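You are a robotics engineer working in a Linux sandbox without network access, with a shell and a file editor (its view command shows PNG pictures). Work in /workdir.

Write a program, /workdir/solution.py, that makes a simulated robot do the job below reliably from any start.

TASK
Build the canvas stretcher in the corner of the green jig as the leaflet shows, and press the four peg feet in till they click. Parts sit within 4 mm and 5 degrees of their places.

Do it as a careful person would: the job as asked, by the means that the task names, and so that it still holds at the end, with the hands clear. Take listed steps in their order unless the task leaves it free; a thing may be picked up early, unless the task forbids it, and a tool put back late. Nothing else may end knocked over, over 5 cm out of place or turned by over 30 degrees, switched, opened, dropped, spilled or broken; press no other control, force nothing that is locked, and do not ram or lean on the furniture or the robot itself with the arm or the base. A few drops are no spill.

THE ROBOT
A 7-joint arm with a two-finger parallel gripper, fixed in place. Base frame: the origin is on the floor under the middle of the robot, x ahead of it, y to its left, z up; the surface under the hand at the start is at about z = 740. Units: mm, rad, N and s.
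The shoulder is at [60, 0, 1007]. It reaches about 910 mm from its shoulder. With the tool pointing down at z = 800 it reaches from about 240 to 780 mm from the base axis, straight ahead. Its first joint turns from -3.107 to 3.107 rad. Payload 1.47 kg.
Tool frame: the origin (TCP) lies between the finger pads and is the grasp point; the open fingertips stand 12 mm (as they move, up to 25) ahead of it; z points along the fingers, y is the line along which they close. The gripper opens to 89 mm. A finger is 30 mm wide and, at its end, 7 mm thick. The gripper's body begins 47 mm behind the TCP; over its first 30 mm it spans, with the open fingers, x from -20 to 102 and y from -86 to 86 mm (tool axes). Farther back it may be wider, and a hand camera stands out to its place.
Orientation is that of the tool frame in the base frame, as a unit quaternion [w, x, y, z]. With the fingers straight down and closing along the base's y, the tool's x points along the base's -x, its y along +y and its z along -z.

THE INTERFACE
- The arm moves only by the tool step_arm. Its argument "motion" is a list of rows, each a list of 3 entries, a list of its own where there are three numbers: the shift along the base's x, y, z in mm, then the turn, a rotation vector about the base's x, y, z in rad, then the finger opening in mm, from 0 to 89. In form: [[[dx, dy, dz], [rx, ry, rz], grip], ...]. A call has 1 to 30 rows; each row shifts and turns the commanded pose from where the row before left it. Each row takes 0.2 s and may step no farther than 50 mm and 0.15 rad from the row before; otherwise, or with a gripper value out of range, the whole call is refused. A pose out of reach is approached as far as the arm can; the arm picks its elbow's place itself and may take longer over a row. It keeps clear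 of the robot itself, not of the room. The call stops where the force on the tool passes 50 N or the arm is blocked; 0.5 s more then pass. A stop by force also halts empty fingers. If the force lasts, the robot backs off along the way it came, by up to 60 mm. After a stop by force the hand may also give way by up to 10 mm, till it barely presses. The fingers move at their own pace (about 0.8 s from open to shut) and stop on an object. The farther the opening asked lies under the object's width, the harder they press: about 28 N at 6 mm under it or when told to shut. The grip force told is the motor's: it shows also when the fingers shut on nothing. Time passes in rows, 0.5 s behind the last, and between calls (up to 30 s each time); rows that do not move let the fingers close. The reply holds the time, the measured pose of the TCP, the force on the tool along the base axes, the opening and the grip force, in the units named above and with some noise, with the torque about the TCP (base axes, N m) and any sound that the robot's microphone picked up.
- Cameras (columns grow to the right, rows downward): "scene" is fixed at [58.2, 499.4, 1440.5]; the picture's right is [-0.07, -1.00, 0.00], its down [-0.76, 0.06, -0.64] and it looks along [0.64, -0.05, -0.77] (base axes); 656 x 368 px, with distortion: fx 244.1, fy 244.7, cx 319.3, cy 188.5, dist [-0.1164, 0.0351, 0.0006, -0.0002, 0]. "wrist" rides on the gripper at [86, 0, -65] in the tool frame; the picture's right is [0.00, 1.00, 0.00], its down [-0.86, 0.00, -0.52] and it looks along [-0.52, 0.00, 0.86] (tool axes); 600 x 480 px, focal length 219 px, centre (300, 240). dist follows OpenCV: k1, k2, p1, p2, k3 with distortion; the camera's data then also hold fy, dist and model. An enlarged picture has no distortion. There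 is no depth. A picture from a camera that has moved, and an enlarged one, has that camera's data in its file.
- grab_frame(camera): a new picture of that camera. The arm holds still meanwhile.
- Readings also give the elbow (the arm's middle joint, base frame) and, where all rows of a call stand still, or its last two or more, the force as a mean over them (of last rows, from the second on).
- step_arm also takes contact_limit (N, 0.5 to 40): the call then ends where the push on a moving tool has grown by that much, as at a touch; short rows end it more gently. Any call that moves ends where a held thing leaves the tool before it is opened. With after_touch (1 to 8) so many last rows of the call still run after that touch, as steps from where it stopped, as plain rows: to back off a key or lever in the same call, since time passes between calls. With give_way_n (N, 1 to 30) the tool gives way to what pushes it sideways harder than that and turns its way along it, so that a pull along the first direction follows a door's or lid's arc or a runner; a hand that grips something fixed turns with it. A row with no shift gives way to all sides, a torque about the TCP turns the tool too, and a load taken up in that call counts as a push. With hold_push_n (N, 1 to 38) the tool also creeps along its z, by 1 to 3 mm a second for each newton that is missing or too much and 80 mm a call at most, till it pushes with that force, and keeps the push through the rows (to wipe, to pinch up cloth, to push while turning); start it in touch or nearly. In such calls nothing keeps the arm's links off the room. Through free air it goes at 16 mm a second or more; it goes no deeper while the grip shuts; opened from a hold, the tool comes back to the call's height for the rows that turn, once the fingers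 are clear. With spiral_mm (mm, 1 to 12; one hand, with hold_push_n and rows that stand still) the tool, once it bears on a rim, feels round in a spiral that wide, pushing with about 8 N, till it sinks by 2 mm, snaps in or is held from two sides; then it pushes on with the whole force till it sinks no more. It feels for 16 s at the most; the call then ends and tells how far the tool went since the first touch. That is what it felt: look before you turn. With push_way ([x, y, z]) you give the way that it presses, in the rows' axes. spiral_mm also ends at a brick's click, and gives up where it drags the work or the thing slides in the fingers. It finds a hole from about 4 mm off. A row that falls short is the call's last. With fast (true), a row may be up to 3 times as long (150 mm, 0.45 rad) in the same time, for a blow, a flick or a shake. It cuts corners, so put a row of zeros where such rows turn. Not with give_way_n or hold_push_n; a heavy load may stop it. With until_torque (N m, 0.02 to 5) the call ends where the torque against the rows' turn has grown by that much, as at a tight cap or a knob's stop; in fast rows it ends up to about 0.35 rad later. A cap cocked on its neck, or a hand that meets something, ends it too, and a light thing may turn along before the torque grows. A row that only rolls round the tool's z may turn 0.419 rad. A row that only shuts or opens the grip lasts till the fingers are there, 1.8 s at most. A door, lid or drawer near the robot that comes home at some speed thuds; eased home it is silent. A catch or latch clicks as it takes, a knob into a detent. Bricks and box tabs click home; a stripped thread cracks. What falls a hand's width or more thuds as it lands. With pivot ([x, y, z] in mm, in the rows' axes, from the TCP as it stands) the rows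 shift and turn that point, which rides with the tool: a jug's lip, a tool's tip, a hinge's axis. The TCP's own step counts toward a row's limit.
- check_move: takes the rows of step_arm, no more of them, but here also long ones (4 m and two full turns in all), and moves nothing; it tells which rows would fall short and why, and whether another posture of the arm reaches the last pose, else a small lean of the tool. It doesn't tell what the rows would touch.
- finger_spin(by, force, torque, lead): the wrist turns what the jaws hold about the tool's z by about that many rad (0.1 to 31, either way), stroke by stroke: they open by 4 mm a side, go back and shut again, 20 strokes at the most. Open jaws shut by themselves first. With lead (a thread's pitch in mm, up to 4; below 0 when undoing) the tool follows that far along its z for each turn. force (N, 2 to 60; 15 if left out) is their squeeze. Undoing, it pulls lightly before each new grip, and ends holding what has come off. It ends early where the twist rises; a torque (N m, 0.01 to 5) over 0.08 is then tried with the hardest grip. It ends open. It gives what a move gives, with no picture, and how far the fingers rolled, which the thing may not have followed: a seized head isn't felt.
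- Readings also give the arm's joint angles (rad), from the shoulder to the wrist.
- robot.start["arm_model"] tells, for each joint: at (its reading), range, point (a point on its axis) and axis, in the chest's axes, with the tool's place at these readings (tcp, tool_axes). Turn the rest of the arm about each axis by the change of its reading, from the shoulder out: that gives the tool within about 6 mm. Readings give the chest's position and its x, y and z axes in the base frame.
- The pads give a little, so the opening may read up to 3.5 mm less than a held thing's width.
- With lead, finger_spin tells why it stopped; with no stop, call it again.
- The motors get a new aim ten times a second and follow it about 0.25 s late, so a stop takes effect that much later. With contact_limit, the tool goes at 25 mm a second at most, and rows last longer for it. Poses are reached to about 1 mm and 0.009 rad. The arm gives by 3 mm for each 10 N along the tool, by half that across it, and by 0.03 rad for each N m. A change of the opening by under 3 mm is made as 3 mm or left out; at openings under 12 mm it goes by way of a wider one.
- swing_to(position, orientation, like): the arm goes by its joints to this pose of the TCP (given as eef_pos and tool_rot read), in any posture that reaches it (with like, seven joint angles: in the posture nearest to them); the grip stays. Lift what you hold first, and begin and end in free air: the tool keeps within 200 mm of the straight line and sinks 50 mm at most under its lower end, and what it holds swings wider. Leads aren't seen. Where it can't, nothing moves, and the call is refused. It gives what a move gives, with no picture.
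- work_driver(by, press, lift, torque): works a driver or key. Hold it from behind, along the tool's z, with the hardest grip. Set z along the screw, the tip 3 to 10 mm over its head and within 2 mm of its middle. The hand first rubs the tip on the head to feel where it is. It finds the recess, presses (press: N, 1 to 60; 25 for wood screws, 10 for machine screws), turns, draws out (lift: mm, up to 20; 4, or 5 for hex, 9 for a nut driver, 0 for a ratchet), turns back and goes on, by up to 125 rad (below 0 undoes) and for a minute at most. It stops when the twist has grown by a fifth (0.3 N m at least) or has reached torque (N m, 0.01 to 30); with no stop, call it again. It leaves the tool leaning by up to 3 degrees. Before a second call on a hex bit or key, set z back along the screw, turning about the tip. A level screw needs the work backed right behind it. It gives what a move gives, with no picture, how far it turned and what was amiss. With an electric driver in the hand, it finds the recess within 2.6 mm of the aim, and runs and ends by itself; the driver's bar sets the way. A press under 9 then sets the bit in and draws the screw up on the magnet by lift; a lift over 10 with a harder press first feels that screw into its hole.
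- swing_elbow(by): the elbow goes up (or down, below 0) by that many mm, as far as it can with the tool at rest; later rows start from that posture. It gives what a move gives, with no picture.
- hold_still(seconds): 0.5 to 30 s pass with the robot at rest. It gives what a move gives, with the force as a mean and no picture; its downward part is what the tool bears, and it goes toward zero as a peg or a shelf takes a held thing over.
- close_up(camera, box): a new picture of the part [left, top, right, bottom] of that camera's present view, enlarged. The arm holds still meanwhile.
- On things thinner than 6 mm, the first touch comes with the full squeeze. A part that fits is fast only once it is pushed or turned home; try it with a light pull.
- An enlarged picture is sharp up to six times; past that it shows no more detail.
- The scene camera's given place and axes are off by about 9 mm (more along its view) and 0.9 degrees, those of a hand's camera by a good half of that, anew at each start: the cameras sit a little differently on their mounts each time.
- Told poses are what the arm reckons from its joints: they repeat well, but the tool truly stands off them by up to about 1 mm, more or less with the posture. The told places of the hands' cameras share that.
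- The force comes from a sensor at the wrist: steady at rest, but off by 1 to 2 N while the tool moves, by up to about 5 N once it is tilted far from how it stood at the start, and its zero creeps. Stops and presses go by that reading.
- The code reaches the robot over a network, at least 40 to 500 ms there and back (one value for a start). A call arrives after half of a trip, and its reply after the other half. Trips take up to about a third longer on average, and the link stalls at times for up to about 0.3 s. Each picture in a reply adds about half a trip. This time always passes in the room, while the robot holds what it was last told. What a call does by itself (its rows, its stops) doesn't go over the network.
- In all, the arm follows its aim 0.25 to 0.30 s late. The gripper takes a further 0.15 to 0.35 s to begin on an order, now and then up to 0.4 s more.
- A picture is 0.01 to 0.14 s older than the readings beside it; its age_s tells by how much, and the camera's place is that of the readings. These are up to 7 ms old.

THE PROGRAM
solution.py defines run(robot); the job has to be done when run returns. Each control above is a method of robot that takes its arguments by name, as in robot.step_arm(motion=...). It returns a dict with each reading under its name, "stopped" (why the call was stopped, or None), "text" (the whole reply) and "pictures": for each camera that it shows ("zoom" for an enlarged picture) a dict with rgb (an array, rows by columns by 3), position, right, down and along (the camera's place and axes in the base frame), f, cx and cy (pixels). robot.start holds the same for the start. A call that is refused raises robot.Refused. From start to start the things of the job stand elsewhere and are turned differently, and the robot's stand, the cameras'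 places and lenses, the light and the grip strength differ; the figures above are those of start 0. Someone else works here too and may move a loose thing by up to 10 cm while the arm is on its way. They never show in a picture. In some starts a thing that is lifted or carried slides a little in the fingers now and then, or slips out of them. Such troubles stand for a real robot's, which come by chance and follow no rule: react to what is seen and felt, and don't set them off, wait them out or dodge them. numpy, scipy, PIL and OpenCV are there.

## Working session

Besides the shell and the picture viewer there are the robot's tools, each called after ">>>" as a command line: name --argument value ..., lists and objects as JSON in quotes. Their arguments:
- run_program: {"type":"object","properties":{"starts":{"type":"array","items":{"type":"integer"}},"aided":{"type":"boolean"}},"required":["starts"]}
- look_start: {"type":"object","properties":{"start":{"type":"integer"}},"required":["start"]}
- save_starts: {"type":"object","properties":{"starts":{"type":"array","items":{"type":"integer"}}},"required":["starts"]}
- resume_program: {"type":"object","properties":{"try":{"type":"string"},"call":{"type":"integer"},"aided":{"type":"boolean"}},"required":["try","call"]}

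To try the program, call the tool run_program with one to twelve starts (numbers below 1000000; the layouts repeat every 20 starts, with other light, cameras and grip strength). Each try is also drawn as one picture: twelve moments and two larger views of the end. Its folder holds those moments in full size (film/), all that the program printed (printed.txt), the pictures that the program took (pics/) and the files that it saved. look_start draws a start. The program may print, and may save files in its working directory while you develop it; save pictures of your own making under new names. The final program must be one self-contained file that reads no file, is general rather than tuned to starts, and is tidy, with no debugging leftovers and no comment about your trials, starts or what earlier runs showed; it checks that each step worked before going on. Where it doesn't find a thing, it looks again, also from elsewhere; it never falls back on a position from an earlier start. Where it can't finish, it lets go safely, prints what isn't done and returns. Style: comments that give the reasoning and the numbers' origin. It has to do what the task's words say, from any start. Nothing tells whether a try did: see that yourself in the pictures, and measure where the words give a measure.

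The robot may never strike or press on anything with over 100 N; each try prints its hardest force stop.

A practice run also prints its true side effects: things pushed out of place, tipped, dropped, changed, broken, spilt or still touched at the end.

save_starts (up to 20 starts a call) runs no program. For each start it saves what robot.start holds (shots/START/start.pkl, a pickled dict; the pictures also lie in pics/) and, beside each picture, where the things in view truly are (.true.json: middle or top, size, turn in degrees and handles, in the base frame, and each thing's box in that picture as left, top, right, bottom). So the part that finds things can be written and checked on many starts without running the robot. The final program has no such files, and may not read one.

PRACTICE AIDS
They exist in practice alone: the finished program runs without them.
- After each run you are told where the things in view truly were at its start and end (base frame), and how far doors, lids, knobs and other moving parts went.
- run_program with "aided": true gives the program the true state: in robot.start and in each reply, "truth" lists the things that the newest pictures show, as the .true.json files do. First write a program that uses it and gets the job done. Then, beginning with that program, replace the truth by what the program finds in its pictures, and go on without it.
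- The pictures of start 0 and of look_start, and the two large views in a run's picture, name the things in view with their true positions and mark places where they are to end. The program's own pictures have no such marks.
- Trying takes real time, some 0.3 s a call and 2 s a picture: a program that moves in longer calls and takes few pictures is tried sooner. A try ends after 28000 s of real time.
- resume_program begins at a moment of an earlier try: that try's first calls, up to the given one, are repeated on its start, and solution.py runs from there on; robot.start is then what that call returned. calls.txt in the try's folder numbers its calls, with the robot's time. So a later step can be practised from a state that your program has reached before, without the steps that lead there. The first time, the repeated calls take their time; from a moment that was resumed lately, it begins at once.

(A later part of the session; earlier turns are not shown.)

```bash
cd /workdir && cat parts/1_geom.py parts/2_arm.py parts/3_things.py
```

```text
"""Build the canvas stretcher in the corner of the green jig and press its four peg feet in.

The leaflet's order is kept: a long bar into the corner, the two short bars, the cross brace,
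the second long bar, the pegs. Every part is found with the wrist camera by fitting a model of
it to the pictures, is looked at again just before it is gripped, and is measured once it has
been let go. Units are mm, rad and N.
"""
import itertools
from contextlib import suppress
from functools import partial

import cv2
import numpy as np
from scipy.ndimage import gaussian_filter1d, map_coordinates
from scipy.optimize import least_squares
from scipy.spatial.transform import Rotation

DEG = np.pi / 180
X, Y, Z = np.eye(3)


class Trouble(Exception):
    """A step did not work; the text says what was amiss."""


class NoWay(Trouble):
    """The arm found no way to where it was to go."""


# ---------------------------------------------------------------------------------------------
# Poses and boxes
# ---------------------------------------------------------------------------------------------

def rot(turn):
    return cv2.Rodrigues(np.asarray(turn, float))[0]


def turn_between(start, end):
    """The rotation vector, in the base's axes, that takes one orientation to another."""
    return Rotation.from_matrix(end @ start.T).as_rotvec()


def length(vector):
    return float(np.linalg.norm(vector))


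def unit(vectors):
    return vectors / np.maximum(np.linalg.norm(vectors, axis=-1, keepdims=True), 1e-9)


def wrap(angle):
    return (angle + np.pi) % (2 * np.pi) - np.pi


def bearing(vector):
    return float(np.arctan2(vector[1], vector[0]))


class Pose:
    """A frame: its origin p and its axes, the columns of R. Called on points, it maps them out."""

    def __init__(self, p, R=np.eye(3)):
        self.p, self.R = np.array(p, float), np.array(R, float)
        self.x, self.y, self.z = self.R.T

    def __call__(self, points):
        return np.asarray(points, float) @ self.R.T + self.p

    def __matmul__(self, other):
        return Pose(self(other.p), self.R @ other.R)

    def local(self, points):
        return (np.asarray(points, float) - self.p) @ self.R

    def inverse(self):
        return Pose(-self.p @ self.R, self.R.T)

    def moved(self, shift, turn=(0, 0, 0)):
        """Shifted, and turned about its own origin, along the base's axes."""
        return Pose(self.p + shift, rot(turn) @ self.R)

    def at_height(self, z):
        return Pose([self.p[0], self.p[1], z], self.R)

    def towards(self, other, share):
        return self.moved(share * (other.p - self.p), share * turn_between(self.R, other.R))


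def level(p, yaw=0.0):
    return Pose(p, rot(yaw * Z))


def along_axis(p, axis):
    """A frame whose x is the given axis and whose y is level."""
    x = unit(np.asarray(axis, float))
    y = unit(np.cross(Z, x)) if abs(x[2]) < 0.9999 else Y
    return Pose(p, np.column_stack([x, y, np.cross(x, y)]))


def boxes(pose, spans):
    """Boxes from spans (x0, x1, y0, y1, z0, z1) in a frame: rows of middle, 3 axes, half sizes."""
    spans = np.array(spans, float).reshape(-1, 3, 2)
    result = np.empty((len(spans), 5, 3))
    result[:, 0] = pose(spans.mean(2))
    result[:, 1:4] = pose.R.T
    result[:, 4] = np.abs(spans[:, :, 1] - spans[:, :, 0]) / 2
    return result


def joined(box_sets):
    return np.concatenate([np.empty((0, 5, 3)), *box_sets])


def corners(box_set):
    signs = np.array(list(itertools.product((-1, 1), repeat=3)))
    return (box_set[:, None, 0] + (signs * box_set[:, None, 4]) @ box_set[:, 1:4]).reshape(-1, 3)


def gap(first, second, most=60.0):
    """The least gap between two sets of boxes by separating axes; below 0 where they overlap."""
    apart = first[:, None, 0] - second[None, :, 0]
    outside = np.abs(np.einsum("nmk,mak->nma", apart, second[:, 1:4])) - second[:, 4]
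    i, j = np.nonzero(outside.max(2) - np.linalg.norm(first[:, 4], axis=1)[:, None] < most)
    if not len(i):
        return most
    a, b = first[i], second[j]
    across = np.cross(a[:, 1:4, None], b[:, None, 1:4]).reshape(-1, 9, 3)
    across[np.linalg.norm(across, axis=2) < 1e-4] = Z
    axes = np.concatenate([a[:, 1:4], b[:, 1:4], unit(across)], axis=1)
    free = np.abs(axes @ apart[i, j][:, :, None])
    for box in (a, b):
        free -= np.abs(axes @ box[:, 1:4].transpose(0, 2, 1)) @ box[:, 4, :, None]
    return min(most, float(free.max(1).min()))


def blocked(eye, points, box_set, grow=0.0):
    """Which points cannot be seen from the eye because a box is in the way."""
    hidden = np.zeros(len(points), bool)
    for box in box_set:
        start = box[1:4] @ (eye - box[0])
        way = (points - eye) @ box[1:4].T
        way[np.abs(way) < 1e-9] = 1e-9
        one, other = (-box[4] - grow - start) / way, (box[4] + grow - start) / way
        enter, leave = np.minimum(one, other).max(1), np.maximum(one, other).min(1)
        hidden |= (enter < leave) & (enter < 1) & (leave > 0)
    return hidden


def inside(points, box_set):
    offsets = np.einsum("nmk,mak->nma", points[:, None] - box_set[None, :, 0], box_set[:, 1:4])
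    return (np.abs(offsets) < box_set[:, 4]).all(2).any(1)


# ---------------------------------------------------------------------------------------------
# The hand and the arm
# ---------------------------------------------------------------------------------------------

OPEN = 89.0
PAD_HALF_WIDTH, PAD_THICKNESS = 15.0, 7.0
# The wrist camera in the tool frame (columns: right, down, along) and its picture, as specified.
CAMERA = Pose([86, 0, -65], np.array([[0, 1, 0], [-0.856, 0, -0.517], [-0.517, 0, 0.856]]).T)
PICTURE_SIZE, FOCAL_LENGTH = np.array([600, 480]), 219.0
# The hand's outline in the tool frame, measured in side views of it: the body in two steps,
# the box on its back, then the camera's stalk and the camera.
HAND_BODY = [(-23, 29, -52, 52, -90, -47), (-38, 38, -52, 52, -185, -90), (-58, -30, -18, 18, -121, -82)]
HAND_CAMERA = [(30, 90, -7, 7, -128, -85), (73, 111, -15, 15, -102, -66)]


def tip(opening):
    """How far the fingertips stand ahead of the TCP: they swing on links. Measured by touch."""
    return float(np.interp(opening, [0, 22, 34, 44, 60, 89], [24.6, 25.4, 25.0, 24.0, 21.3, 12.5]))


def fingertip_spans(opening):
    """The two pads and the narrower plates behind them, which end 10 mm short of the tips."""
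    half, end = opening / 2, tip(opening)
    return [span for side in (-1, 1) for span in (
        (-PAD_HALF_WIDTH, PAD_HALF_WIDTH, side * half, side * (half + PAD_THICKNESS), end - 40, end),
        (-10, 10, side * half, side * (half + 13.5), end - 48, end - 10))]


def link_spans(opening):
    """The links that carry the fingers; they bulge outward towards the body."""
    half, end = opening / 2, tip(opening)
    return [span for side in (-1, 1) for span in (
        (-15, 15, side * min(half, 14), side * (half + 32), end - 75, end - 43),
        (-9, 9, side * 30, side * min(half + 53, 88), end - 100, end - 56))]


def hand_boxes(pose, opening):
    return boxes(pose, fingertip_spans(opening) + link_spans(opening) + HAND_BODY + HAND_CAMERA)


def aimed(heading, lean=0.0):
    """A tool orientation: the camera looks along the heading, and the fingers lean that way."""
    return rot(heading * Z) @ rot(-lean * Y) @ np.diag([-1.0, 1.0, -1.0])


def heading_of(pose):
    return bearing(np.cross(pose.y, Z))


class Arm:
    """The robot's controls, with a model of its joints to choose postures by."""

    def __init__(self, robot):
        self.robot = robot
        model, chest = robot.start["arm_model"], np.array(robot.start["chest position"])
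        self.model_angles, self.ranges = np.array(model["at"]), np.array(model["range"])
        self.points, self.axes = np.array(model["point"]) + chest, unit(np.array(model["axis"]))
        self.model_tool = Pose(np.array(model["tcp"]) + chest, np.array(model["tool_axes"]).T)
        self.shoulder = self.points[0]
        self.reply = robot.start
        # Rows add to the commanded pose, which is not told, so it is kept track of here.
        self.aim, self.opening = self.pose, OPEN

    @property
    def pose(self):
        w, x, y, z = self.reply["tool_rot"]
        return Pose(self.reply["eef_pos"], Rotation.from_quat([x, y, z, w]).as_matrix())

    @property
    def angles(self):
        return np.array(self.reply["joint angles"])

    @property
    def width(self):
        return self.reply["width"]

    @property
    def force(self):
        return np.array(self.reply["wrist_force"])

    def outward(self, point):
        """The level direction from the shoulder to a point."""
        return unit((point - self.shoulder) * [1, 1, 0])

    def forward(self, angles):
        """The tool's pose, and a point and the axis of each joint, at these joint angles."""
        R, shift = np.eye(3), np.zeros(3)
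        points, axes = np.empty((7, 3)), np.empty((7, 3))
        for i, turn in enumerate(angles - self.model_angles):
            points[i], axes[i] = R @ self.points[i] + shift, R @ self.axes[i]
            R = R @ rot(turn * self.axes[i])
            shift = points[i] - R @ self.points[i]
        return Pose(shift, R) @ self.model_tool, points, axes

    def solve(self, goal, seed):
        """Joint angles for a pose by damped Newton steps. Joint 3, the elbow's swing, stays put."""
        angles, free = np.array(seed, float), [0, 1, 3, 4, 5, 6]
        for _ in range(40):
            tool, points, axes = self.forward(angles)
            # 300 mm, about a link's length, count as much as a radian.
            error = np.r_[(goal.p - tool.p) / 300, turn_between(tool.R, goal.R)]
            if np.abs(error).max() < 2e-3:
                return wrap(angles)
            jacobian = np.vstack([np.cross(axes, tool.p - points).T / 300, axes.T])[:, free]
            step = jacobian.T @ np.linalg.solve(jacobian @ jacobian.T + 2e-3 * np.eye(6), error)
            angles[free] += step * min(1.0, 0.5 / np.abs(step).max())
        return None

    def strain(self, angles):
        """How awkward a posture is; infinite where it leaves no room for the small moves."""
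        if angles is None:
            return np.inf
        room = np.minimum(angles - self.ranges[:, 0], self.ranges[:, 1] - angles)
        # By the arm model the elbow is straight at 0.4 rad of joint 4, and the wrist at 0 of joint 6.
        if room.min() < 0.15 or angles[3] < 0.55:
            return np.inf
        return float(2 * np.maximum(0.6 - room, 0).sum() + abs(angles[2]) + 0.15 * abs(angles[4])
                     + 2 * max(1.0 - angles[3], 0) + 2 * max(0.4 - abs(angles[5]), 0) + 0.3 * (angles[5] < 0))

    def postures(self, goal):
        """The postures that reach a pose, the easiest first; the elbow swings out only if it must."""
        azimuth, found = bearing(self.outward(goal.p)), []
        for swings in ((0.0,), (-0.7, 0.7)):
            for swing, (roll, bend) in itertools.product(swings, ((0, 1.0), (-1.5, 1.2), (1.5, 1.2), (0, -0.8))):
                angles = self.solve(goal, [azimuth, 0.3, swing, 1.8, roll, bend, 0.0])
                if np.isfinite(self.strain(angles)) and all(length(angles - other) > 0.1 for other in found):
                    found.append(angles)
            if found:
                break
        return sorted(found, key=self.strain)

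    def track(self, path, angles):
        """The postures along a path, or None where the joints would have to jump or run out."""
        postures = []
        for pose in path:
            before, angles = angles, self.solve(pose, angles)
            if not np.isfinite(self.strain(angles)) or np.abs(angles - before).max() > 0.6:
                return None
            postures.append(angles)
        return postures

    def link_boxes(self, angles):
        """The wrist and the forearm as boxes: their housings are about 90 mm thick."""
        tool, points, _ = self.forward(angles)
        chain = [tool([0, 0, -185]), tool([0, 0, -250]), points[5], points[3]]
        return joined(boxes(along_axis(a, b - a), [(-back, length(b - a) + 40, -45, 45, -45, 45)])
                      for a, b, back in zip(chain, chain[1:], (0, 40, 40)))

    def _rows(self, path, opening):
        return [[(b.p - a.p).tolist(), turn_between(a.R, b.R).tolist(), float(opening)]
                for a, b in zip([self.aim] + path, path)]

    def line(self, goal, step=40.0, start=None):
        """Poses along the straight way to a goal, within a row's limits of 50 mm and 0.15 rad."""
        start = start or self.aim
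        count = int(np.ceil(max(length(goal.p - start.p) / step, length(turn_between(start.R, goal.R)) / 0.13, 1)))
        return [start.towards(goal, (i + 1) / count) for i in range(count)]

    def can_follow(self, path):
        """Asks the robot whether it could follow a path; it takes 30 rows, but long ones."""
        keep = np.unique(np.linspace(0, len(path) - 1, 30).round().astype(int))
        reply = self.robot.check_move(motion=self._rows([path[i] for i in keep], self.opening))
        return "would fall short" not in reply

    def follow(self, path, touch=None):
        """Follows a path. Returns True if it ended early at a touch of that many newtons."""
        limit = {} if touch is None else {"contact_limit": float(touch)}
        for first in range(0, len(path), 30):
            part, start = path[first:first + 30], self.aim
            self.reply = self.robot.step_arm(motion=self._rows(part, self.opening), **limit)
            stopped = self.reply["stopped"] or self.reply.get("out of reach, approached as far as the arm can")
            if not stopped:
                self.aim = part[-1]
            elif "as much as was asked" in stopped:
                # The commanded pose is then on the rows' line, level with where the tool got to.
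                way = part[-1].p - start.p
                self.aim = start.towards(part[-1], (self.pose.p - start.p) @ way / max(way @ way, 1e-9))
                return True
            else:
                self.aim = self.pose
                raise Trouble(stopped)
        return False

    def move(self, goal, step=40.0, touch=None):
        return self.follow(self.line(goal, step), touch)

    def shift(self, by, step=40.0, touch=None):
        return self.move(self.aim.moved(by), step, touch)

    def true_up(self, *ways):
        """Takes up the tool's error, except along these ways, so that the next move makes it good.

        The arm answers only once its aim is 1 mm off, so an error cannot be nudged out on the spot.
        """
        self.aim = self.pose.moved(sum(((self.aim.p - self.pose.p) @ way) * way for way in ways))

    def arrive(self, goal, way, run=3.0):
        """Comes to a goal along a way, true across it to about 0.3 mm."""
        far, near = goal.moved(-2 * run * way), goal.moved(-run * way)
        self.follow(self.line(far, 15) + self.line(near, 1, far))
        self.true_up(way)
        self.move(goal, step=1)

    def swing(self, goal, posture, splits=2):
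        """Goes by the joints. A swing that the robot refuses is tried again in halves."""
        x, y, z, w = Rotation.from_matrix(goal.R).as_quat().tolist()
        try:
            self.reply = self.robot.swing_to(position=goal.p.tolist(), orientation=[w, x, y, z], like=posture.tolist())
        except self.robot.Refused as refusal:
            if not splits:
                raise NoWay(str(refusal)) from None
            halfway = (self.angles + posture) / 2
            self.swing(self.forward(halfway)[0], halfway, splits - 1)
            self.swing(goal, posture, splits - 1)
            return
        self.aim = self.pose
        if self.reply["stopped"]:
            raise Trouble(self.reply["stopped"])

    def grip(self, opening):
        """Opens or shuts the fingers and returns the width that they come to."""
        if abs(opening - self.opening) > 0.5:
            self.opening = opening
            self.follow([self.aim])
        return self.width


# ---------------------------------------------------------------------------------------------
# The things of the job. Sizes were measured in enlarged, rectified pictures.
# ---------------------------------------------------------------------------------------------

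TABLE_GUESS = 740.0     # as specified; a touch on the jig tells the true height

# The jig's frame lies in the middle of its plate's top: x along the long fence, away from the
# corner, and y towards the long fence. "Left" is the short fence's side, "far" the long fence's.
PLATE, FENCE = 20.0, 8.0
JIG_PLATE = (-150, 150, -140, 140, -PLATE, 0)
JIG_FENCES = [(-150, 150, 122, 140, 0, FENCE), (-150, -132, 41, 122, 0, FENCE)]
BOARD, RACK = 6.0, 19.0     # tops of the blue boards and of the brown peg rack, over the table
RACK_WIDTH = 26.0
LEAFLET_WIDTH, LEAFLET_HEIGHT, LEAFLET_LEAN = 420.0, 297.0, 27 * DEG     # an A3 sheet on a stand

JIG_COLOUR = np.array([85.0, 120.0, 103.0])     # the plate's red, green and blue under a plain light

# Colour weights that fall from inside to outside across each sort of edge.
WOOD_EDGE, GREEN_EDGE = np.array([0.9, 0.3, -0.2]), np.array([-1.0, 1.0, 0.0])
FENCE_ON_GREEN, FENCE_ON_TABLE = np.array([1.0, -1.0, 0.0]), np.array([0.2, -1.0, -0.2])


class Edges:
    """Points on the edges of a model, each with the way along its edge and the way out."""

    def __init__(self, *rows):
        self.rows = np.concatenate(rows)
        self.points, self.along, self.out, self.colour = self.rows[:, :12].reshape(-1, 4, 3).transpose(1, 0, 2)
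        self.group = self.rows[:, 12].astype(int)

    def only(self, keep):
        return Edges(self.rows[keep])


def edge(start, end, out, colour, group, spacing=4.0):
    """Rows for Edges along a line. The last 2 mm are left out: corners are blurred round."""
    start, end = np.array(start, float), np.array(end, float)
    along = unit(end - start)
    places = np.linspace(2, length(end - start) - 2, max(int(length(end - start) / spacing), 4))
    return np.array([[*(start + place * along), *along, *out, *colour, group] for place in places])


def rim(middle, radius, group):
    """Rows for Edges round a hole in a face that looks along z."""
    ways = [rot(angle * Z) @ X for angle in np.arange(0, 360, 20) * DEG]
    return np.array([[*(middle + radius * way), *np.cross(Z, way), *-way, *WOOD_EDGE, group] for way in ways])


def jig_edges(inset=0.6):
    """The jig's top edges that stand out against the table. They are rounded, so they look set in."""
    x, y, plate, fence = JIG_PLATE[1] - inset, JIG_PLATE[3] - inset, -inset, FENCE - inset
    return Edges(edge((-x, -y, plate), (x, -y, plate), -Y, GREEN_EDGE, 0, 6),
                 edge((x, -y, plate), (x, 115, plate), X, GREEN_EDGE, 1, 6),
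                 edge((-x, -y, plate), (-x, 33, plate), -X, GREEN_EDGE, 2, 6),
                 edge((-x, y, fence), (x, y, fence), Y, FENCE_ON_TABLE, 3, 6),
                 edge((-x, 41, fence), (-x, y, fence), -X, FENCE_ON_TABLE, 4, 6))


JIG_EDGES = jig_edges()

THICK, HOLE_RADIUS = 18.0, 3.35


class BarKind:
    """A sort of bar. Its frame: x along it, y across it, z out of its broad face."""

    def __init__(self, name, overall, body, width, hole=None):
        self.name, self.width, self.hole = name, width, hole
        self.half, self.half_body = overall / 2, body / 2
        self.spans = [(-self.half_body, self.half_body, -width / 2, width / 2, -THICK / 2, THICK / 2)]
        if body < overall:      # the tenons are a third as thick as the bar
            self.spans.append((-self.half, self.half, -width / 2, width / 2, -3, 3))
        self.hole_height = self.spans[-1][5]
        self.flat, self.on_edge = self._edges(Y, Z), self._edges(Z, Y)

    def _edges(self, across, up):
        """The outline of the face that is up. Groups: 0 and 1 the sides, 2 and 3 the ends, 4 and 5 the holes."""
        body, tenon = np.array(self.spans[0][1::2]), np.array(self.spans[-1][1::2])
        rows = []
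        for group, side in enumerate((-1, 1)):
            rim_of_body = body * (side * across + up)
            rows.append(edge(rim_of_body - body * X, rim_of_body + body * X, side * across, WOOD_EDGE, group))
            # Tenons taper over their last 5 mm, by 2 mm on each face.
            end = side * tenon * X + (tenon - 2 * (len(self.spans) - 1)) * up
            half_end = np.maximum(tenon - 1, 3) * across
            rows.append(edge(end - half_end, end + half_end, side * X, WOOD_EDGE, 2 + group, 2.5))
            if self.half - self.half_body > 20:
                rim_of_tenon = tenon * (side * across + up)
                rows += [edge(rim_of_tenon + way * (self.half_body + 3) * X, rim_of_tenon + way * (self.half - 4) * X,
                              side * across, WOOD_EDGE, group) for way in (-1, 1)]
            if self.hole and up is Z:
                rows.append(rim(np.array([side * self.hole, 0, self.hole_height]), HOLE_RADIUS, 4 + group))
        return Edges(*rows)


LONG = BarKind("long bar", overall=254, body=254, width=34, hole=110)
SHORT = BarKind("short bar", overall=203, body=135.5, width=34, hole=85)
BRACE = BarKind("cross brace", overall=157, body=135.5, width=24)


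class Bar:
    """A bar where it was last seen. Its z points up, or its y where it stands on its edge."""

    def __init__(self, kind, pose, on_edge=False):
        self.kind, self.pose, self.on_edge = kind, pose, on_edge
        self.name = kind.name
        self.edges = kind.on_edge if on_edge else kind.flat

    @property
    def up(self):
        return self.pose.y if self.on_edge else self.pose.z

    def boxes(self, pose=None):
        return boxes(pose or self.pose, self.kind.spans)

    def at_rest(self, pose):
        """Where it comes to lie when it is let go on a floor at a pose."""
        return level([*pose.p[:2], corners(self.boxes(pose))[:, 2].min() + THICK / 2], bearing(pose.x))

    def take_pose(self, pose):
        """Takes a measured pose. A fit's roll is good to 5 degrees, so a smaller one is taken as none."""
        flat = along_axis(pose.p, pose.x).R @ rot(self.on_edge * np.pi / 2 * X)
        self.pose = Pose(pose.p, flat) if length(turn_between(flat, pose.R)) < 7 * DEG else pose


# A peg's frame: x from its head to its pin, the origin midway along its body. Rows: x, radius.
PEG_PROFILE = np.array([(-13.5, 8.4), (-12.9, 9.0), (-9.6, 9.0), (-6.4, 6.95), (5.7, 6.95), (9.0, 9.5), (13.5, 9.5),
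                        (13.5, 2.95), (23.0, 2.95), (24.5, 1.6)])
PEG_HEAD, PEG_SEAT, PEG_POINT, PEG_RADIUS = -13.5, 13.5, 24.5, 9.5


def peg_arc(x, radius, degrees, colour, group):
    """Rows for Edges on a circle round a peg; the angles count from its z."""
    ways = [rot(angle * DEG * X) @ Z for angle in degrees]
    return np.array([[*(x * X + radius * way), *np.cross(X, way), *way, *colour, group] for way in ways])


# Between the pads a peg is seen from behind its head, with its z towards the camera. The head's
# rim is red; the flange lies in the pads' shade, so it is known by being darker than what is behind.
HELD_PEG_EDGES = Edges(peg_arc(-13.1, 8.95, range(75, 286, 6), (1.0, -1.4, 0.0), 0),
                       peg_arc(PEG_SEAT, PEG_RADIUS, range(-48, 49, 4), (0.0, -1.0, 0.0), 1))


class Peg:
    """A peg foot where it was last seen."""

    name, up = "peg foot", Z

    def __init__(self, pose):
        self.pose = pose

    @property
    def on_head(self):
        return self.pose.x[2] > 0.8

    @property
    def slope(self):
        """The turn that takes it from lying level to how it lies."""
        return rot(-np.arcsin(np.clip(self.pose.x[2], -1, 1)) * Y)

    def at_rest(self, pose):
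        """Where it comes to lie when it is let go on a floor at a pose."""
        return level([*pose.p[:2], corners(self.boxes(pose))[:, 2].min() + PEG_RADIUS], bearing(pose.x))

    def boxes(self, pose=None):
        return boxes(pose or self.pose, [(PEG_HEAD, PEG_SEAT, -9.5, 9.5, -9.5, 9.5), (PEG_SEAT, PEG_POINT, -3, 3, -3, 3)])

    def take_pose(self, pose):
        self.pose = pose


PART_COUNTS = {LONG.name: 2, SHORT.name: 2, BRACE.name: 1, Peg.name: 4}
```

```bash
cd /workdir && cat parts/4_vision.py parts/4_wood.py
```

```text
# ---------------------------------------------------------------------------------------------
# Pictures
# ---------------------------------------------------------------------------------------------

# Ways in which a pose may change, as rows of a shift and a turn along the base's axes.
ANY_WAY = np.eye(6)
LEVEL_WAYS = ANY_WAY[[0, 1, 5]]


def nudged(pose, ways, amounts):
    """A pose changed in these ways. Turns count in hundredths of a radian: a millimetre at a bar's end."""
    change = amounts @ ways
    return pose.moved(change[:3], change[3:] / 100)


class Shot:
    """A picture with its camera. The mount is the error of the camera's told place, in its own axes."""

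    def __init__(self, picture, mount=np.zeros(6), hand=None, gains=np.ones(3)):
        self.rgb = (picture["rgb"] * gains).astype(np.float32)
        self.told = Pose(picture["position"], np.column_stack([picture[k] for k in ("right", "down", "along")]))
        self.focal = np.array([picture["f"], picture.get("fy", picture["f"])])
        self.centre = np.array([picture["cx"], picture["cy"]]) - 0.5    # pixels count from their middles
        self.radial = picture["dist"][:2] if "dist" in picture else None
        self.hand = joined([]) if hand is None else hand
        self.remount(mount)

    def remount(self, mount):
        self.place(self.told @ nudged(Pose([0, 0, 0]), ANY_WAY, mount))

    def place(self, camera):
        self.camera, self.eye = camera, camera.p

    def project(self, points):
        local = self.camera.local(points)
        flat = local[..., :2] / np.maximum(local[..., 2:], 1.0)
        if self.radial is not None:
            square = np.minimum((flat ** 2).sum(-1, keepdims=True), 3.0)
            flat = flat * (1 + self.radial[0] * square + self.radial[1] * square ** 2)
        return flat * self.focal + self.centre

    def scale(self, points):
        """Pixels to the millimetre at these points."""
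        return self.focal[0] / np.maximum(self.camera.local(points)[..., 2], 1.0)

    def rays(self, pixels):
        flat = (np.asarray(pixels, float) - self.centre) / self.focal
        return unit(np.concatenate([flat, np.ones_like(flat[..., :1])], -1)) @ self.camera.R.T

    def on_plane(self, pixels, z):
        rays = self.rays(pixels)
        return self.eye + rays * (z - self.eye[2]) / np.minimum(rays[..., 2:], -0.05)

    def sample(self, pixels, image=None):
        """The picture, or a map of its size, at a grid of pixels."""
        pixels = np.clip(pixels, -9, 9999).astype(np.float32)
        return cv2.remap(self.rgb if image is None else image, pixels, None, cv2.INTER_LINEAR, borderMode=cv2.BORDER_REPLICATE)

    def sees(self, points, border=3, grow=3.0):
        """Which points lie in the picture and not behind the hand."""
        pixels = self.project(points)
        within = ((pixels > border) & (pixels < np.array(self.rgb.shape[1::-1]) - 1 - border)).all(-1)
        return within & ~blocked(self.eye, points, self.hand, grow)


class Plan:
    """A picture redrawn as a map of a level plane: x runs along the columns, y along the rows."""

    def __init__(self, shot, frame, span, cell):
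        self.shot, self.frame, self.cell, self.origin = shot, frame, cell, np.array([span[0], span[2]])
        grid = np.stack(np.meshgrid(np.arange((span[1] - span[0]) // cell), np.arange((span[3] - span[2]) // cell)), -1)
        points = self.place(grid)
        self.rgb = shot.sample(shot.project(points))
        # What the hand hides is worked out for every third cell only, to save time.
        seen = shot.sees(points[::3, ::3].reshape(-1, 3), grow=6.0).reshape(points[::3, ::3].shape[:2])
        self.seen = np.kron(seen, np.ones((3, 3), bool))[:grid.shape[0], :grid.shape[1]]

    def place(self, cells):
        flat = self.origin + np.asarray(cells, float) * self.cell
        return self.frame(np.concatenate([flat, np.zeros_like(flat[..., :1])], -1))


def tints(rgb, blur=1.0):
    """Red over green, blue over green, and green, as logarithms: shade leaves the first two alone."""
    logs = np.log(cv2.GaussianBlur(rgb, (0, 0), blur) + 4)
    return np.stack([logs[..., 0] - logs[..., 1], logs[..., 2] - logs[..., 1], logs[..., 1]], -1)


def is_green(tint):
    """The jig's green. The sum of the two tints is the same under a warm or a cold light."""
    return (tint[..., 0] + tint[..., 1] < -0.33) & (tint[..., 0] < -0.08) & (tint[..., 2] > np.log(35))


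def patches(mask, least, opening=3, closing=1):
    """The outlines of a mask's patches of at least so many cells, the largest first."""
    mask = cv2.morphologyEx(mask.astype(np.uint8), cv2.MORPH_OPEN, np.ones((opening, opening), np.uint8))
    mask = cv2.morphologyEx(mask, cv2.MORPH_CLOSE, np.ones((closing, closing), np.uint8))
    outlines = cv2.findContours(mask, cv2.RETR_EXTERNAL, cv2.CHAIN_APPROX_NONE)[0]
    return sorted((o[:, 0] for o in outlines if cv2.contourArea(o) >= least), key=cv2.contourArea, reverse=True)


def rectangle(points):
    """The least rectangle round level points: its frame and its half sizes."""
    middle, size, angle = cv2.minAreaRect(points[:, :2].astype(np.float32))
    return level([*middle, points[0, 2]], angle * DEG), np.array(size) / 2


class Matches:
    """For each visible point of a model's edges, the picture's edge nearest across it."""

    def __init__(self, shot, edges, pose, reach, cover):
        points = pose(edges.points)
        visible = shot.sees(points, border=5) & ~blocked(shot.eye, points, cover, -0.3)
        self.shot, self.edges, points = shot, edges.only(visible), points[visible]
        self.pixels = shot.project(points)
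        along = unit(shot.project(points + self.edges.along @ pose.R.T) - self.pixels)
        self.normals = along[:, ::-1] * [1, -1]
        outward = shot.project(points + self.edges.out @ pose.R.T) - self.pixels
        self.normals *= np.sign((self.normals * outward).sum(1))[:, None]
        self.scale = shot.scale(points)
        self.contrast = np.zeros(len(points))
        if len(points):
            self._search(along, reach)

    def _search(self, along, reach):
        # The reach covers 12 samples either way, half a pixel apart at the least.
        stride = np.maximum(reach * self.scale / 12, 0.5)[:, None]
        steps = np.arange(-18, 19)
        line = self.pixels[:, None] + (steps * stride)[..., None] * self.normals[:, None]
        colours = sum(self.shot.sample(line + shift * along[:, None]) for shift in (-1.2, 0, 1.2)) / 3
        signal = (colours * self.edges.colour[:, None]).sum(2)
        sigma = max(1.0, 1.0 / np.median(stride))
        fall = -gaussian_filter1d(signal, sigma, axis=1, order=1) * sigma * 2.5
        fall /= gaussian_filter1d(colours.max(2), 3 * sigma, axis=1) + 25
        # Of several edges the nearer is preferred, and a strong one does not win by strength alone.
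        peak = (fall >= np.roll(fall, 1, 1)) & (fall > np.roll(fall, -1, 1)) & (np.abs(steps) <= 14)
        best = np.argmax(peak * np.sqrt(np.clip(fall, 0, 0.3)) * np.exp(-(steps / 14.0) ** 2), axis=1).clip(1, 35)
        before, at, after = (fall[np.arange(len(fall)), best + k] for k in (-1, 0, 1))
        offset = steps[best] + np.clip(0.5 * (before - after) / np.minimum(before - 2 * at + after, -1e-9), -1, 1)
        self.pixels = self.pixels + offset[:, None] * stride * self.normals
        self.contrast = at * peak.any(1)

    def misses(self, pose):
        """How far, in mm, the model's edges lie off the matched ones."""
        return ((self.shot.project(pose(self.edges.points)) - self.pixels) * self.normals).sum(1) / self.scale

    def weighted(self, pose):
        # Grain and the table's stripes give contrasts of about 0.03; real edges have 0.06 and more.
        return self.misses(pose) * np.clip((self.contrast - 0.03) / 0.08, 0, 1)


def fit_edges(shots, edges, pose, cover, ways=ANY_WAY, reaches=(7, 4, 2, 1.2)):
    """Pulls a model onto the pictures. cover(pose) gives the boxes that may hide its edges.

    Returns the pose, and for each group of edges in view the share of it that was found.
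    """
    for reach in reaches:
        found = [Matches(shot, edges, pose, reach, cover(pose)) for shot in shots]

        def misses(amounts, found=found, pose=pose):
            trial = nudged(pose, ways, amounts)
            # The small last term keeps a way that the pictures say nothing about where it is.
            return np.concatenate([matches.weighted(trial) for matches in found] + [0.03 * amounts])

        best = least_squares(misses, np.zeros(len(ways)), loss="cauchy", f_scale=reach / 4, max_nfev=8, xtol=1e-3)
        pose = nudged(pose, ways, best.x)
    groups = np.concatenate([matches.edges.group for matches in found])
    good = np.concatenate([(np.abs(m.misses(pose)) < 0.8 + 0.9 / m.scale) & (m.contrast > 0.045) for m in found])
    return pose, {g: float(good[groups == g].mean()) for g in np.unique(groups) if (groups == g).sum() >= 4}


def spot_jig(shots, top):
    """The frame and half sizes of the largest green patch within the arm's reach, or None."""
    plans = [Plan(shot, level([0, 0, top]), (-700, 1000, -1000, 1000), 3.0) for shot in shots]
    green = np.any([is_green(tints(plan.rgb)) & plan.seen for plan in plans], axis=0)
    found = patches(green, 300 * 280 / 3 / 3.0 ** 2, closing=17)    # a third of the plate will do; bars are bridged
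    return rectangle(plans[0].place(found[0])) if found else None


def orient_jig(shot, patch):
    """The jig's rough pose from its green patch: the way round that puts the fences on brown."""
    tint = tints(shot.rgb)
    fences = np.array([[(x, 131.5, FENCE) for x in range(-140, 141, 20)] + [(-141.5, y, FENCE) for y in range(50, 121, 10)]])
    # The fence hides 17 mm of the plate's far side, so the patch lies 8.5 mm off the middle.
    trials = [patch @ level([0, 0, 0], quarter * np.pi / 2) @ level([0, 8.5, 0]) for quarter in range(4)]
    return max(trials, key=lambda pose: np.median(shot.sample(shot.project(pose(fences)), tint)[..., 0]))


def colour_gains(shots, jig):
    """Gains that give the jig's plate a set colour, and with it all other things, whatever the light."""
    points = jig([(x, y, 0) for x in range(-120, 121, 20) for y in range(-120, 101, 20)])
    colours = [shot.sample(shot.project(points)[None])[0][shot.sees(points)] for shot in shots]
    return JIG_COLOUR / np.median(np.concatenate(colours), axis=0)


def calibrate(shots, jig, mount, reaches):
    """The camera's mount error and the jig's pose, from pictures of the jig taken all round.

    An error of the mount goes with the hand while the jig stays, which tells the two apart.
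    """
    for reach in reaches:
        for shot in shots:
            shot.remount(mount)
        found = [Matches(shot, JIG_EDGES, jig, reach, joined([])) for shot in shots]

        def misses(values, found=found, jig=jig):
            for shot in shots:
                shot.remount(values[:6])
            trial = nudged(jig, LEVEL_WAYS, values[6:])
            return np.concatenate([matches.weighted(trial) for matches in found] + [0.02 * values])

        best = least_squares(misses, np.r_[mount, 0, 0, 0], loss="soft_l1", f_scale=reach / 6, max_nfev=10).x
        error = float(np.median(np.abs(misses(best))))
        mount, jig = best[:6], nudged(jig, LEVEL_WAYS, best[6:])
    return mount, jig, error


# ----- bars

def bar_guesses(shot, frame, span, kinds, on_edge=False):
    """Places where a bright strip has a bar's size, by trying every place and heading on a map."""
    cell = 2.0
    plan = Plan(shot, frame, span, cell)
    tint = tints(plan.rgb, 0.7)
    bright = cv2.GaussianBlur(np.log(np.maximum(plan.rgb @ WOOD_EDGE, 0) + 25).astype(np.float32), (0, 0), 0.6)
    layers = np.dstack([bright, plan.seen, is_wood(tint) | ~plan.seen]).astype(np.float32)
    side = int(length(bright.shape))
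    found = {kind: [] for kind in kinds}
    for angle in np.arange(0, 180, 2.5):
        turn = cv2.getRotationMatrix2D((bright.shape[1] / 2, bright.shape[0] / 2), angle, 1)
        turn[:, 2] += (side - np.array(bright.shape[::-1])) / 2
        turned, seen, wood = cv2.split(cv2.warpAffine(layers, turn, (side, side)))
        seen = cv2.erode(seen, np.ones((3, 3), np.uint8)) > 0.99
        rise = [(np.roll(turned, -1, axis) - np.roll(turned, 1, axis)) * seen for axis in (0, 1)]
        for kind in kinds:
            half, body = round(kind.half / cell), round(kind.half_body / cell)
            across = round((THICK if on_edge else kind.width) / 2 / cell)
            # The slack lets a bar lie a little higher, lower or rolled, which changes its size on the map.
            sides = [np.roll(cv2.dilate(cv2.blur((way * rise[0]).clip(-0.05, 0.15), (2 * body + 1, 1)), np.ones((3, 1))), way * across, 0)
                     for way in (-1, 1)]
            ends = [np.roll(cv2.dilate(cv2.blur((way * rise[1]).clip(-0.05, 0.15), (1, 2 * across - 3)), np.ones((1, 5))), way * half, 1)
                    for way in (-1, 1)]
            score = sum(sides) + np.minimum(*sides) + 0.6 * (sum(ends) + np.minimum(*ends))
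            score *= cv2.blur(wood, (2 * body + 1, across)) ** 3
            rows, columns = np.nonzero((score > 0.12) & (score == cv2.dilate(score, np.ones((9, 15)))))
            cells = np.column_stack([columns, rows, np.ones(len(rows))]) @ cv2.invertAffineTransform(turn).T
            found[kind] += [(value, level(place, bearing(frame.x) + angle * DEG))
                            for value, place in zip(score[rows, columns], plan.place(cells))]
    return found


def is_wood(tint):
    """Pale wood, be it a bar's or the table's, under any of the lights."""
    red, blue = tint[..., 0], tint[..., 1]
    return (red > -0.1) & (red < 0.5) & (blue < -0.05) & (blue > -0.8) & (tint[..., 2] > np.log(45))


def fit_bar(shots, bar, others, ways=ANY_WAY, reaches=(7, 4, 2, 1.2), jointed=False):
    """A bar pulled onto the pictures, and a mark from 0 to 1 for how well both sides and both ends fit."""
    # Where another bar lies flush against this one, there is no edge to be seen.
    edges = bar.edges.only(~inside(bar.pose(bar.edges.points + 2 * bar.edges.out) - 2 * bar.up, others))
    pose, shares = fit_edges(shots, edges, bar.pose, lambda pose: joined([bar.boxes(pose)[:1], others]), ways, reaches)
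    # An end is borne out by its edge or by its hole. What is out of sight counts half, unless it is in a joint.
    marks = [shares.get(side, 0.5) for side in (0, 1)]
    marks += [max((shares[group] for group in end if group in shares), default=1.0 if jointed else 0.5) for end in ((2, 4), (3, 5))]
    return float(np.mean(marks) + min(marks)) / 2 * (len(shares) >= 3 - jointed), Bar(bar.kind, pose, bar.on_edge)


def fit_loose_bar(shots, bar, others):
    """As fit_bar, for a bar that may lie rolled over a board's edge: 6 mm under one side make 15 degrees."""
    best = fit_bar(shots, bar, others)
    middle = best[1].pose.p if best[0] > 0.3 else bar.pose.p
    for roll in (-15, 15, 0) * (0.25 < best[0] < 0.85):
        rolled = Pose(middle, along_axis(middle, best[1].pose.x).R @ rot((roll + 90 * bar.on_edge) * DEG * X))
        best = max(best, fit_bar(shots, Bar(bar.kind, rolled, bar.on_edge), others, reaches=(3, 2, 1.2)), key=lambda fit: fit[0])
    return best


def fit_built_bar(shot, bar, others):
    """As fit_bar, for a bar that lies flat on the jig; one that has been shoved is sought a little farther."""
    best = fit_bar([shot], bar, others, LEVEL_WAYS, (4, 2, 1.2), jointed=True)
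    for reach in (8, 16, 28):
        if best[0] < 0.8:
            wider = fit_bar([shot], bar, others, LEVEL_WAYS, (reach, reach / 2, 4, 2, 1.2), jointed=True)
            best = wider if wider[0] > best[0] + 0.1 else best
    return best


def fit_hole(shot, middle, others):
    """The middle of a hole in a level face, from where it is expected, and the share of its rim that was found."""
    pose, shares = fit_edges([shot], Edges(rim(np.zeros(3), HOLE_RADIUS, 0)), Pose(middle), lambda _: others, ANY_WAY[:2], (4, 2.5, 1.5, 0.8))
    return shares.get(0, 0.0), pose.p


def fit_held_bar(shot, bar):
    """As fit_bar, for a bar between the pads: it may have slid and tipped, but only in their plane."""
    across = bar.pose.z if bar.on_edge else bar.pose.y
    best = (0.0, bar)
    for slid, tipped in sorted(itertools.product((0, 10, -10, 20, -20, 32, -32), (0, 7, -7)), key=lambda way: length(way)):
        if best[0] < 0.8:
            guess = Bar(bar.kind, bar.pose.moved(slid * bar.pose.x, tipped * DEG * across), bar.on_edge)
            mark, fitted = fit_bar([shot], guess, joined([]))
            shift, turn = fitted.pose.p - bar.pose.p, turn_between(bar.pose.R, fitted.pose.R)
            if mark > best[0] + 0.05 and abs(shift @ across) < 3 and length(np.cross(turn, across)) < 5 * DEG:
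                pose = bar.pose.moved(shift - (shift @ across) * across, (turn @ across) * across)
                best = mark, Bar(bar.kind, pose, bar.on_edge)
    return best


def find_bars(shots, frame, span, kinds, others, on_edge=False):
    """The bars that lie on a frame's plane within a span, each with its mark."""
    found = []
    height = max(kind.width for kind in kinds) if on_edge else THICK
    guesses = [bar_guesses(shot, frame.moved(height * Z), span, kinds, on_edge) for shot in shots]
    for kind in kinds:
        tried = []
        for _, pose in sorted((guess for of_shot in guesses for guess in of_shot[kind]), key=lambda guess: -guess[0]):
            pose = pose.moved(-height / 2 * Z, on_edge * np.pi / 2 * pose.x)
            if len(tried) < 7 and all(length(pose.p - other) > 12 for other in tried) and not inside(pose.p[None], others)[0]:
                tried.append(pose.p)
                found.append(fit_loose_bar(shots, Bar(kind, pose, on_edge), others))
    return found


def mortise_side(shots, bar, others):
    """+1 or -1: the side of a long bar, along its y, that has the mortise for the brace; 0 if unclear.

    The mortise is a dark slot in the middle of one side, and is compared with the wood beside it.
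    """
    evidence = 0.0
    for shot, side in itertools.product(shots, (-1, 1)):
        points = bar.pose([(x, side * (LONG.width / 2 + 0.5), z) for x in (-7, 0, 7, -30, -22, 22, 30) for z in (-1, 0.5, 2)])
        facing = unit(shot.eye - bar.pose.p) @ bar.pose.y * side
        if facing > 0.25 and shot.sees(points).all() and not blocked(shot.eye, points, others).any():
            red = shot.sample(shot.project(points)[None])[0, :, 0]
            evidence += side * np.clip(0.82 - np.median(red[:9]) / np.median(red[9:]), -0.15, 0.15)
    return int(np.sign(evidence)) if abs(evidence) > 0.08 else 0
```

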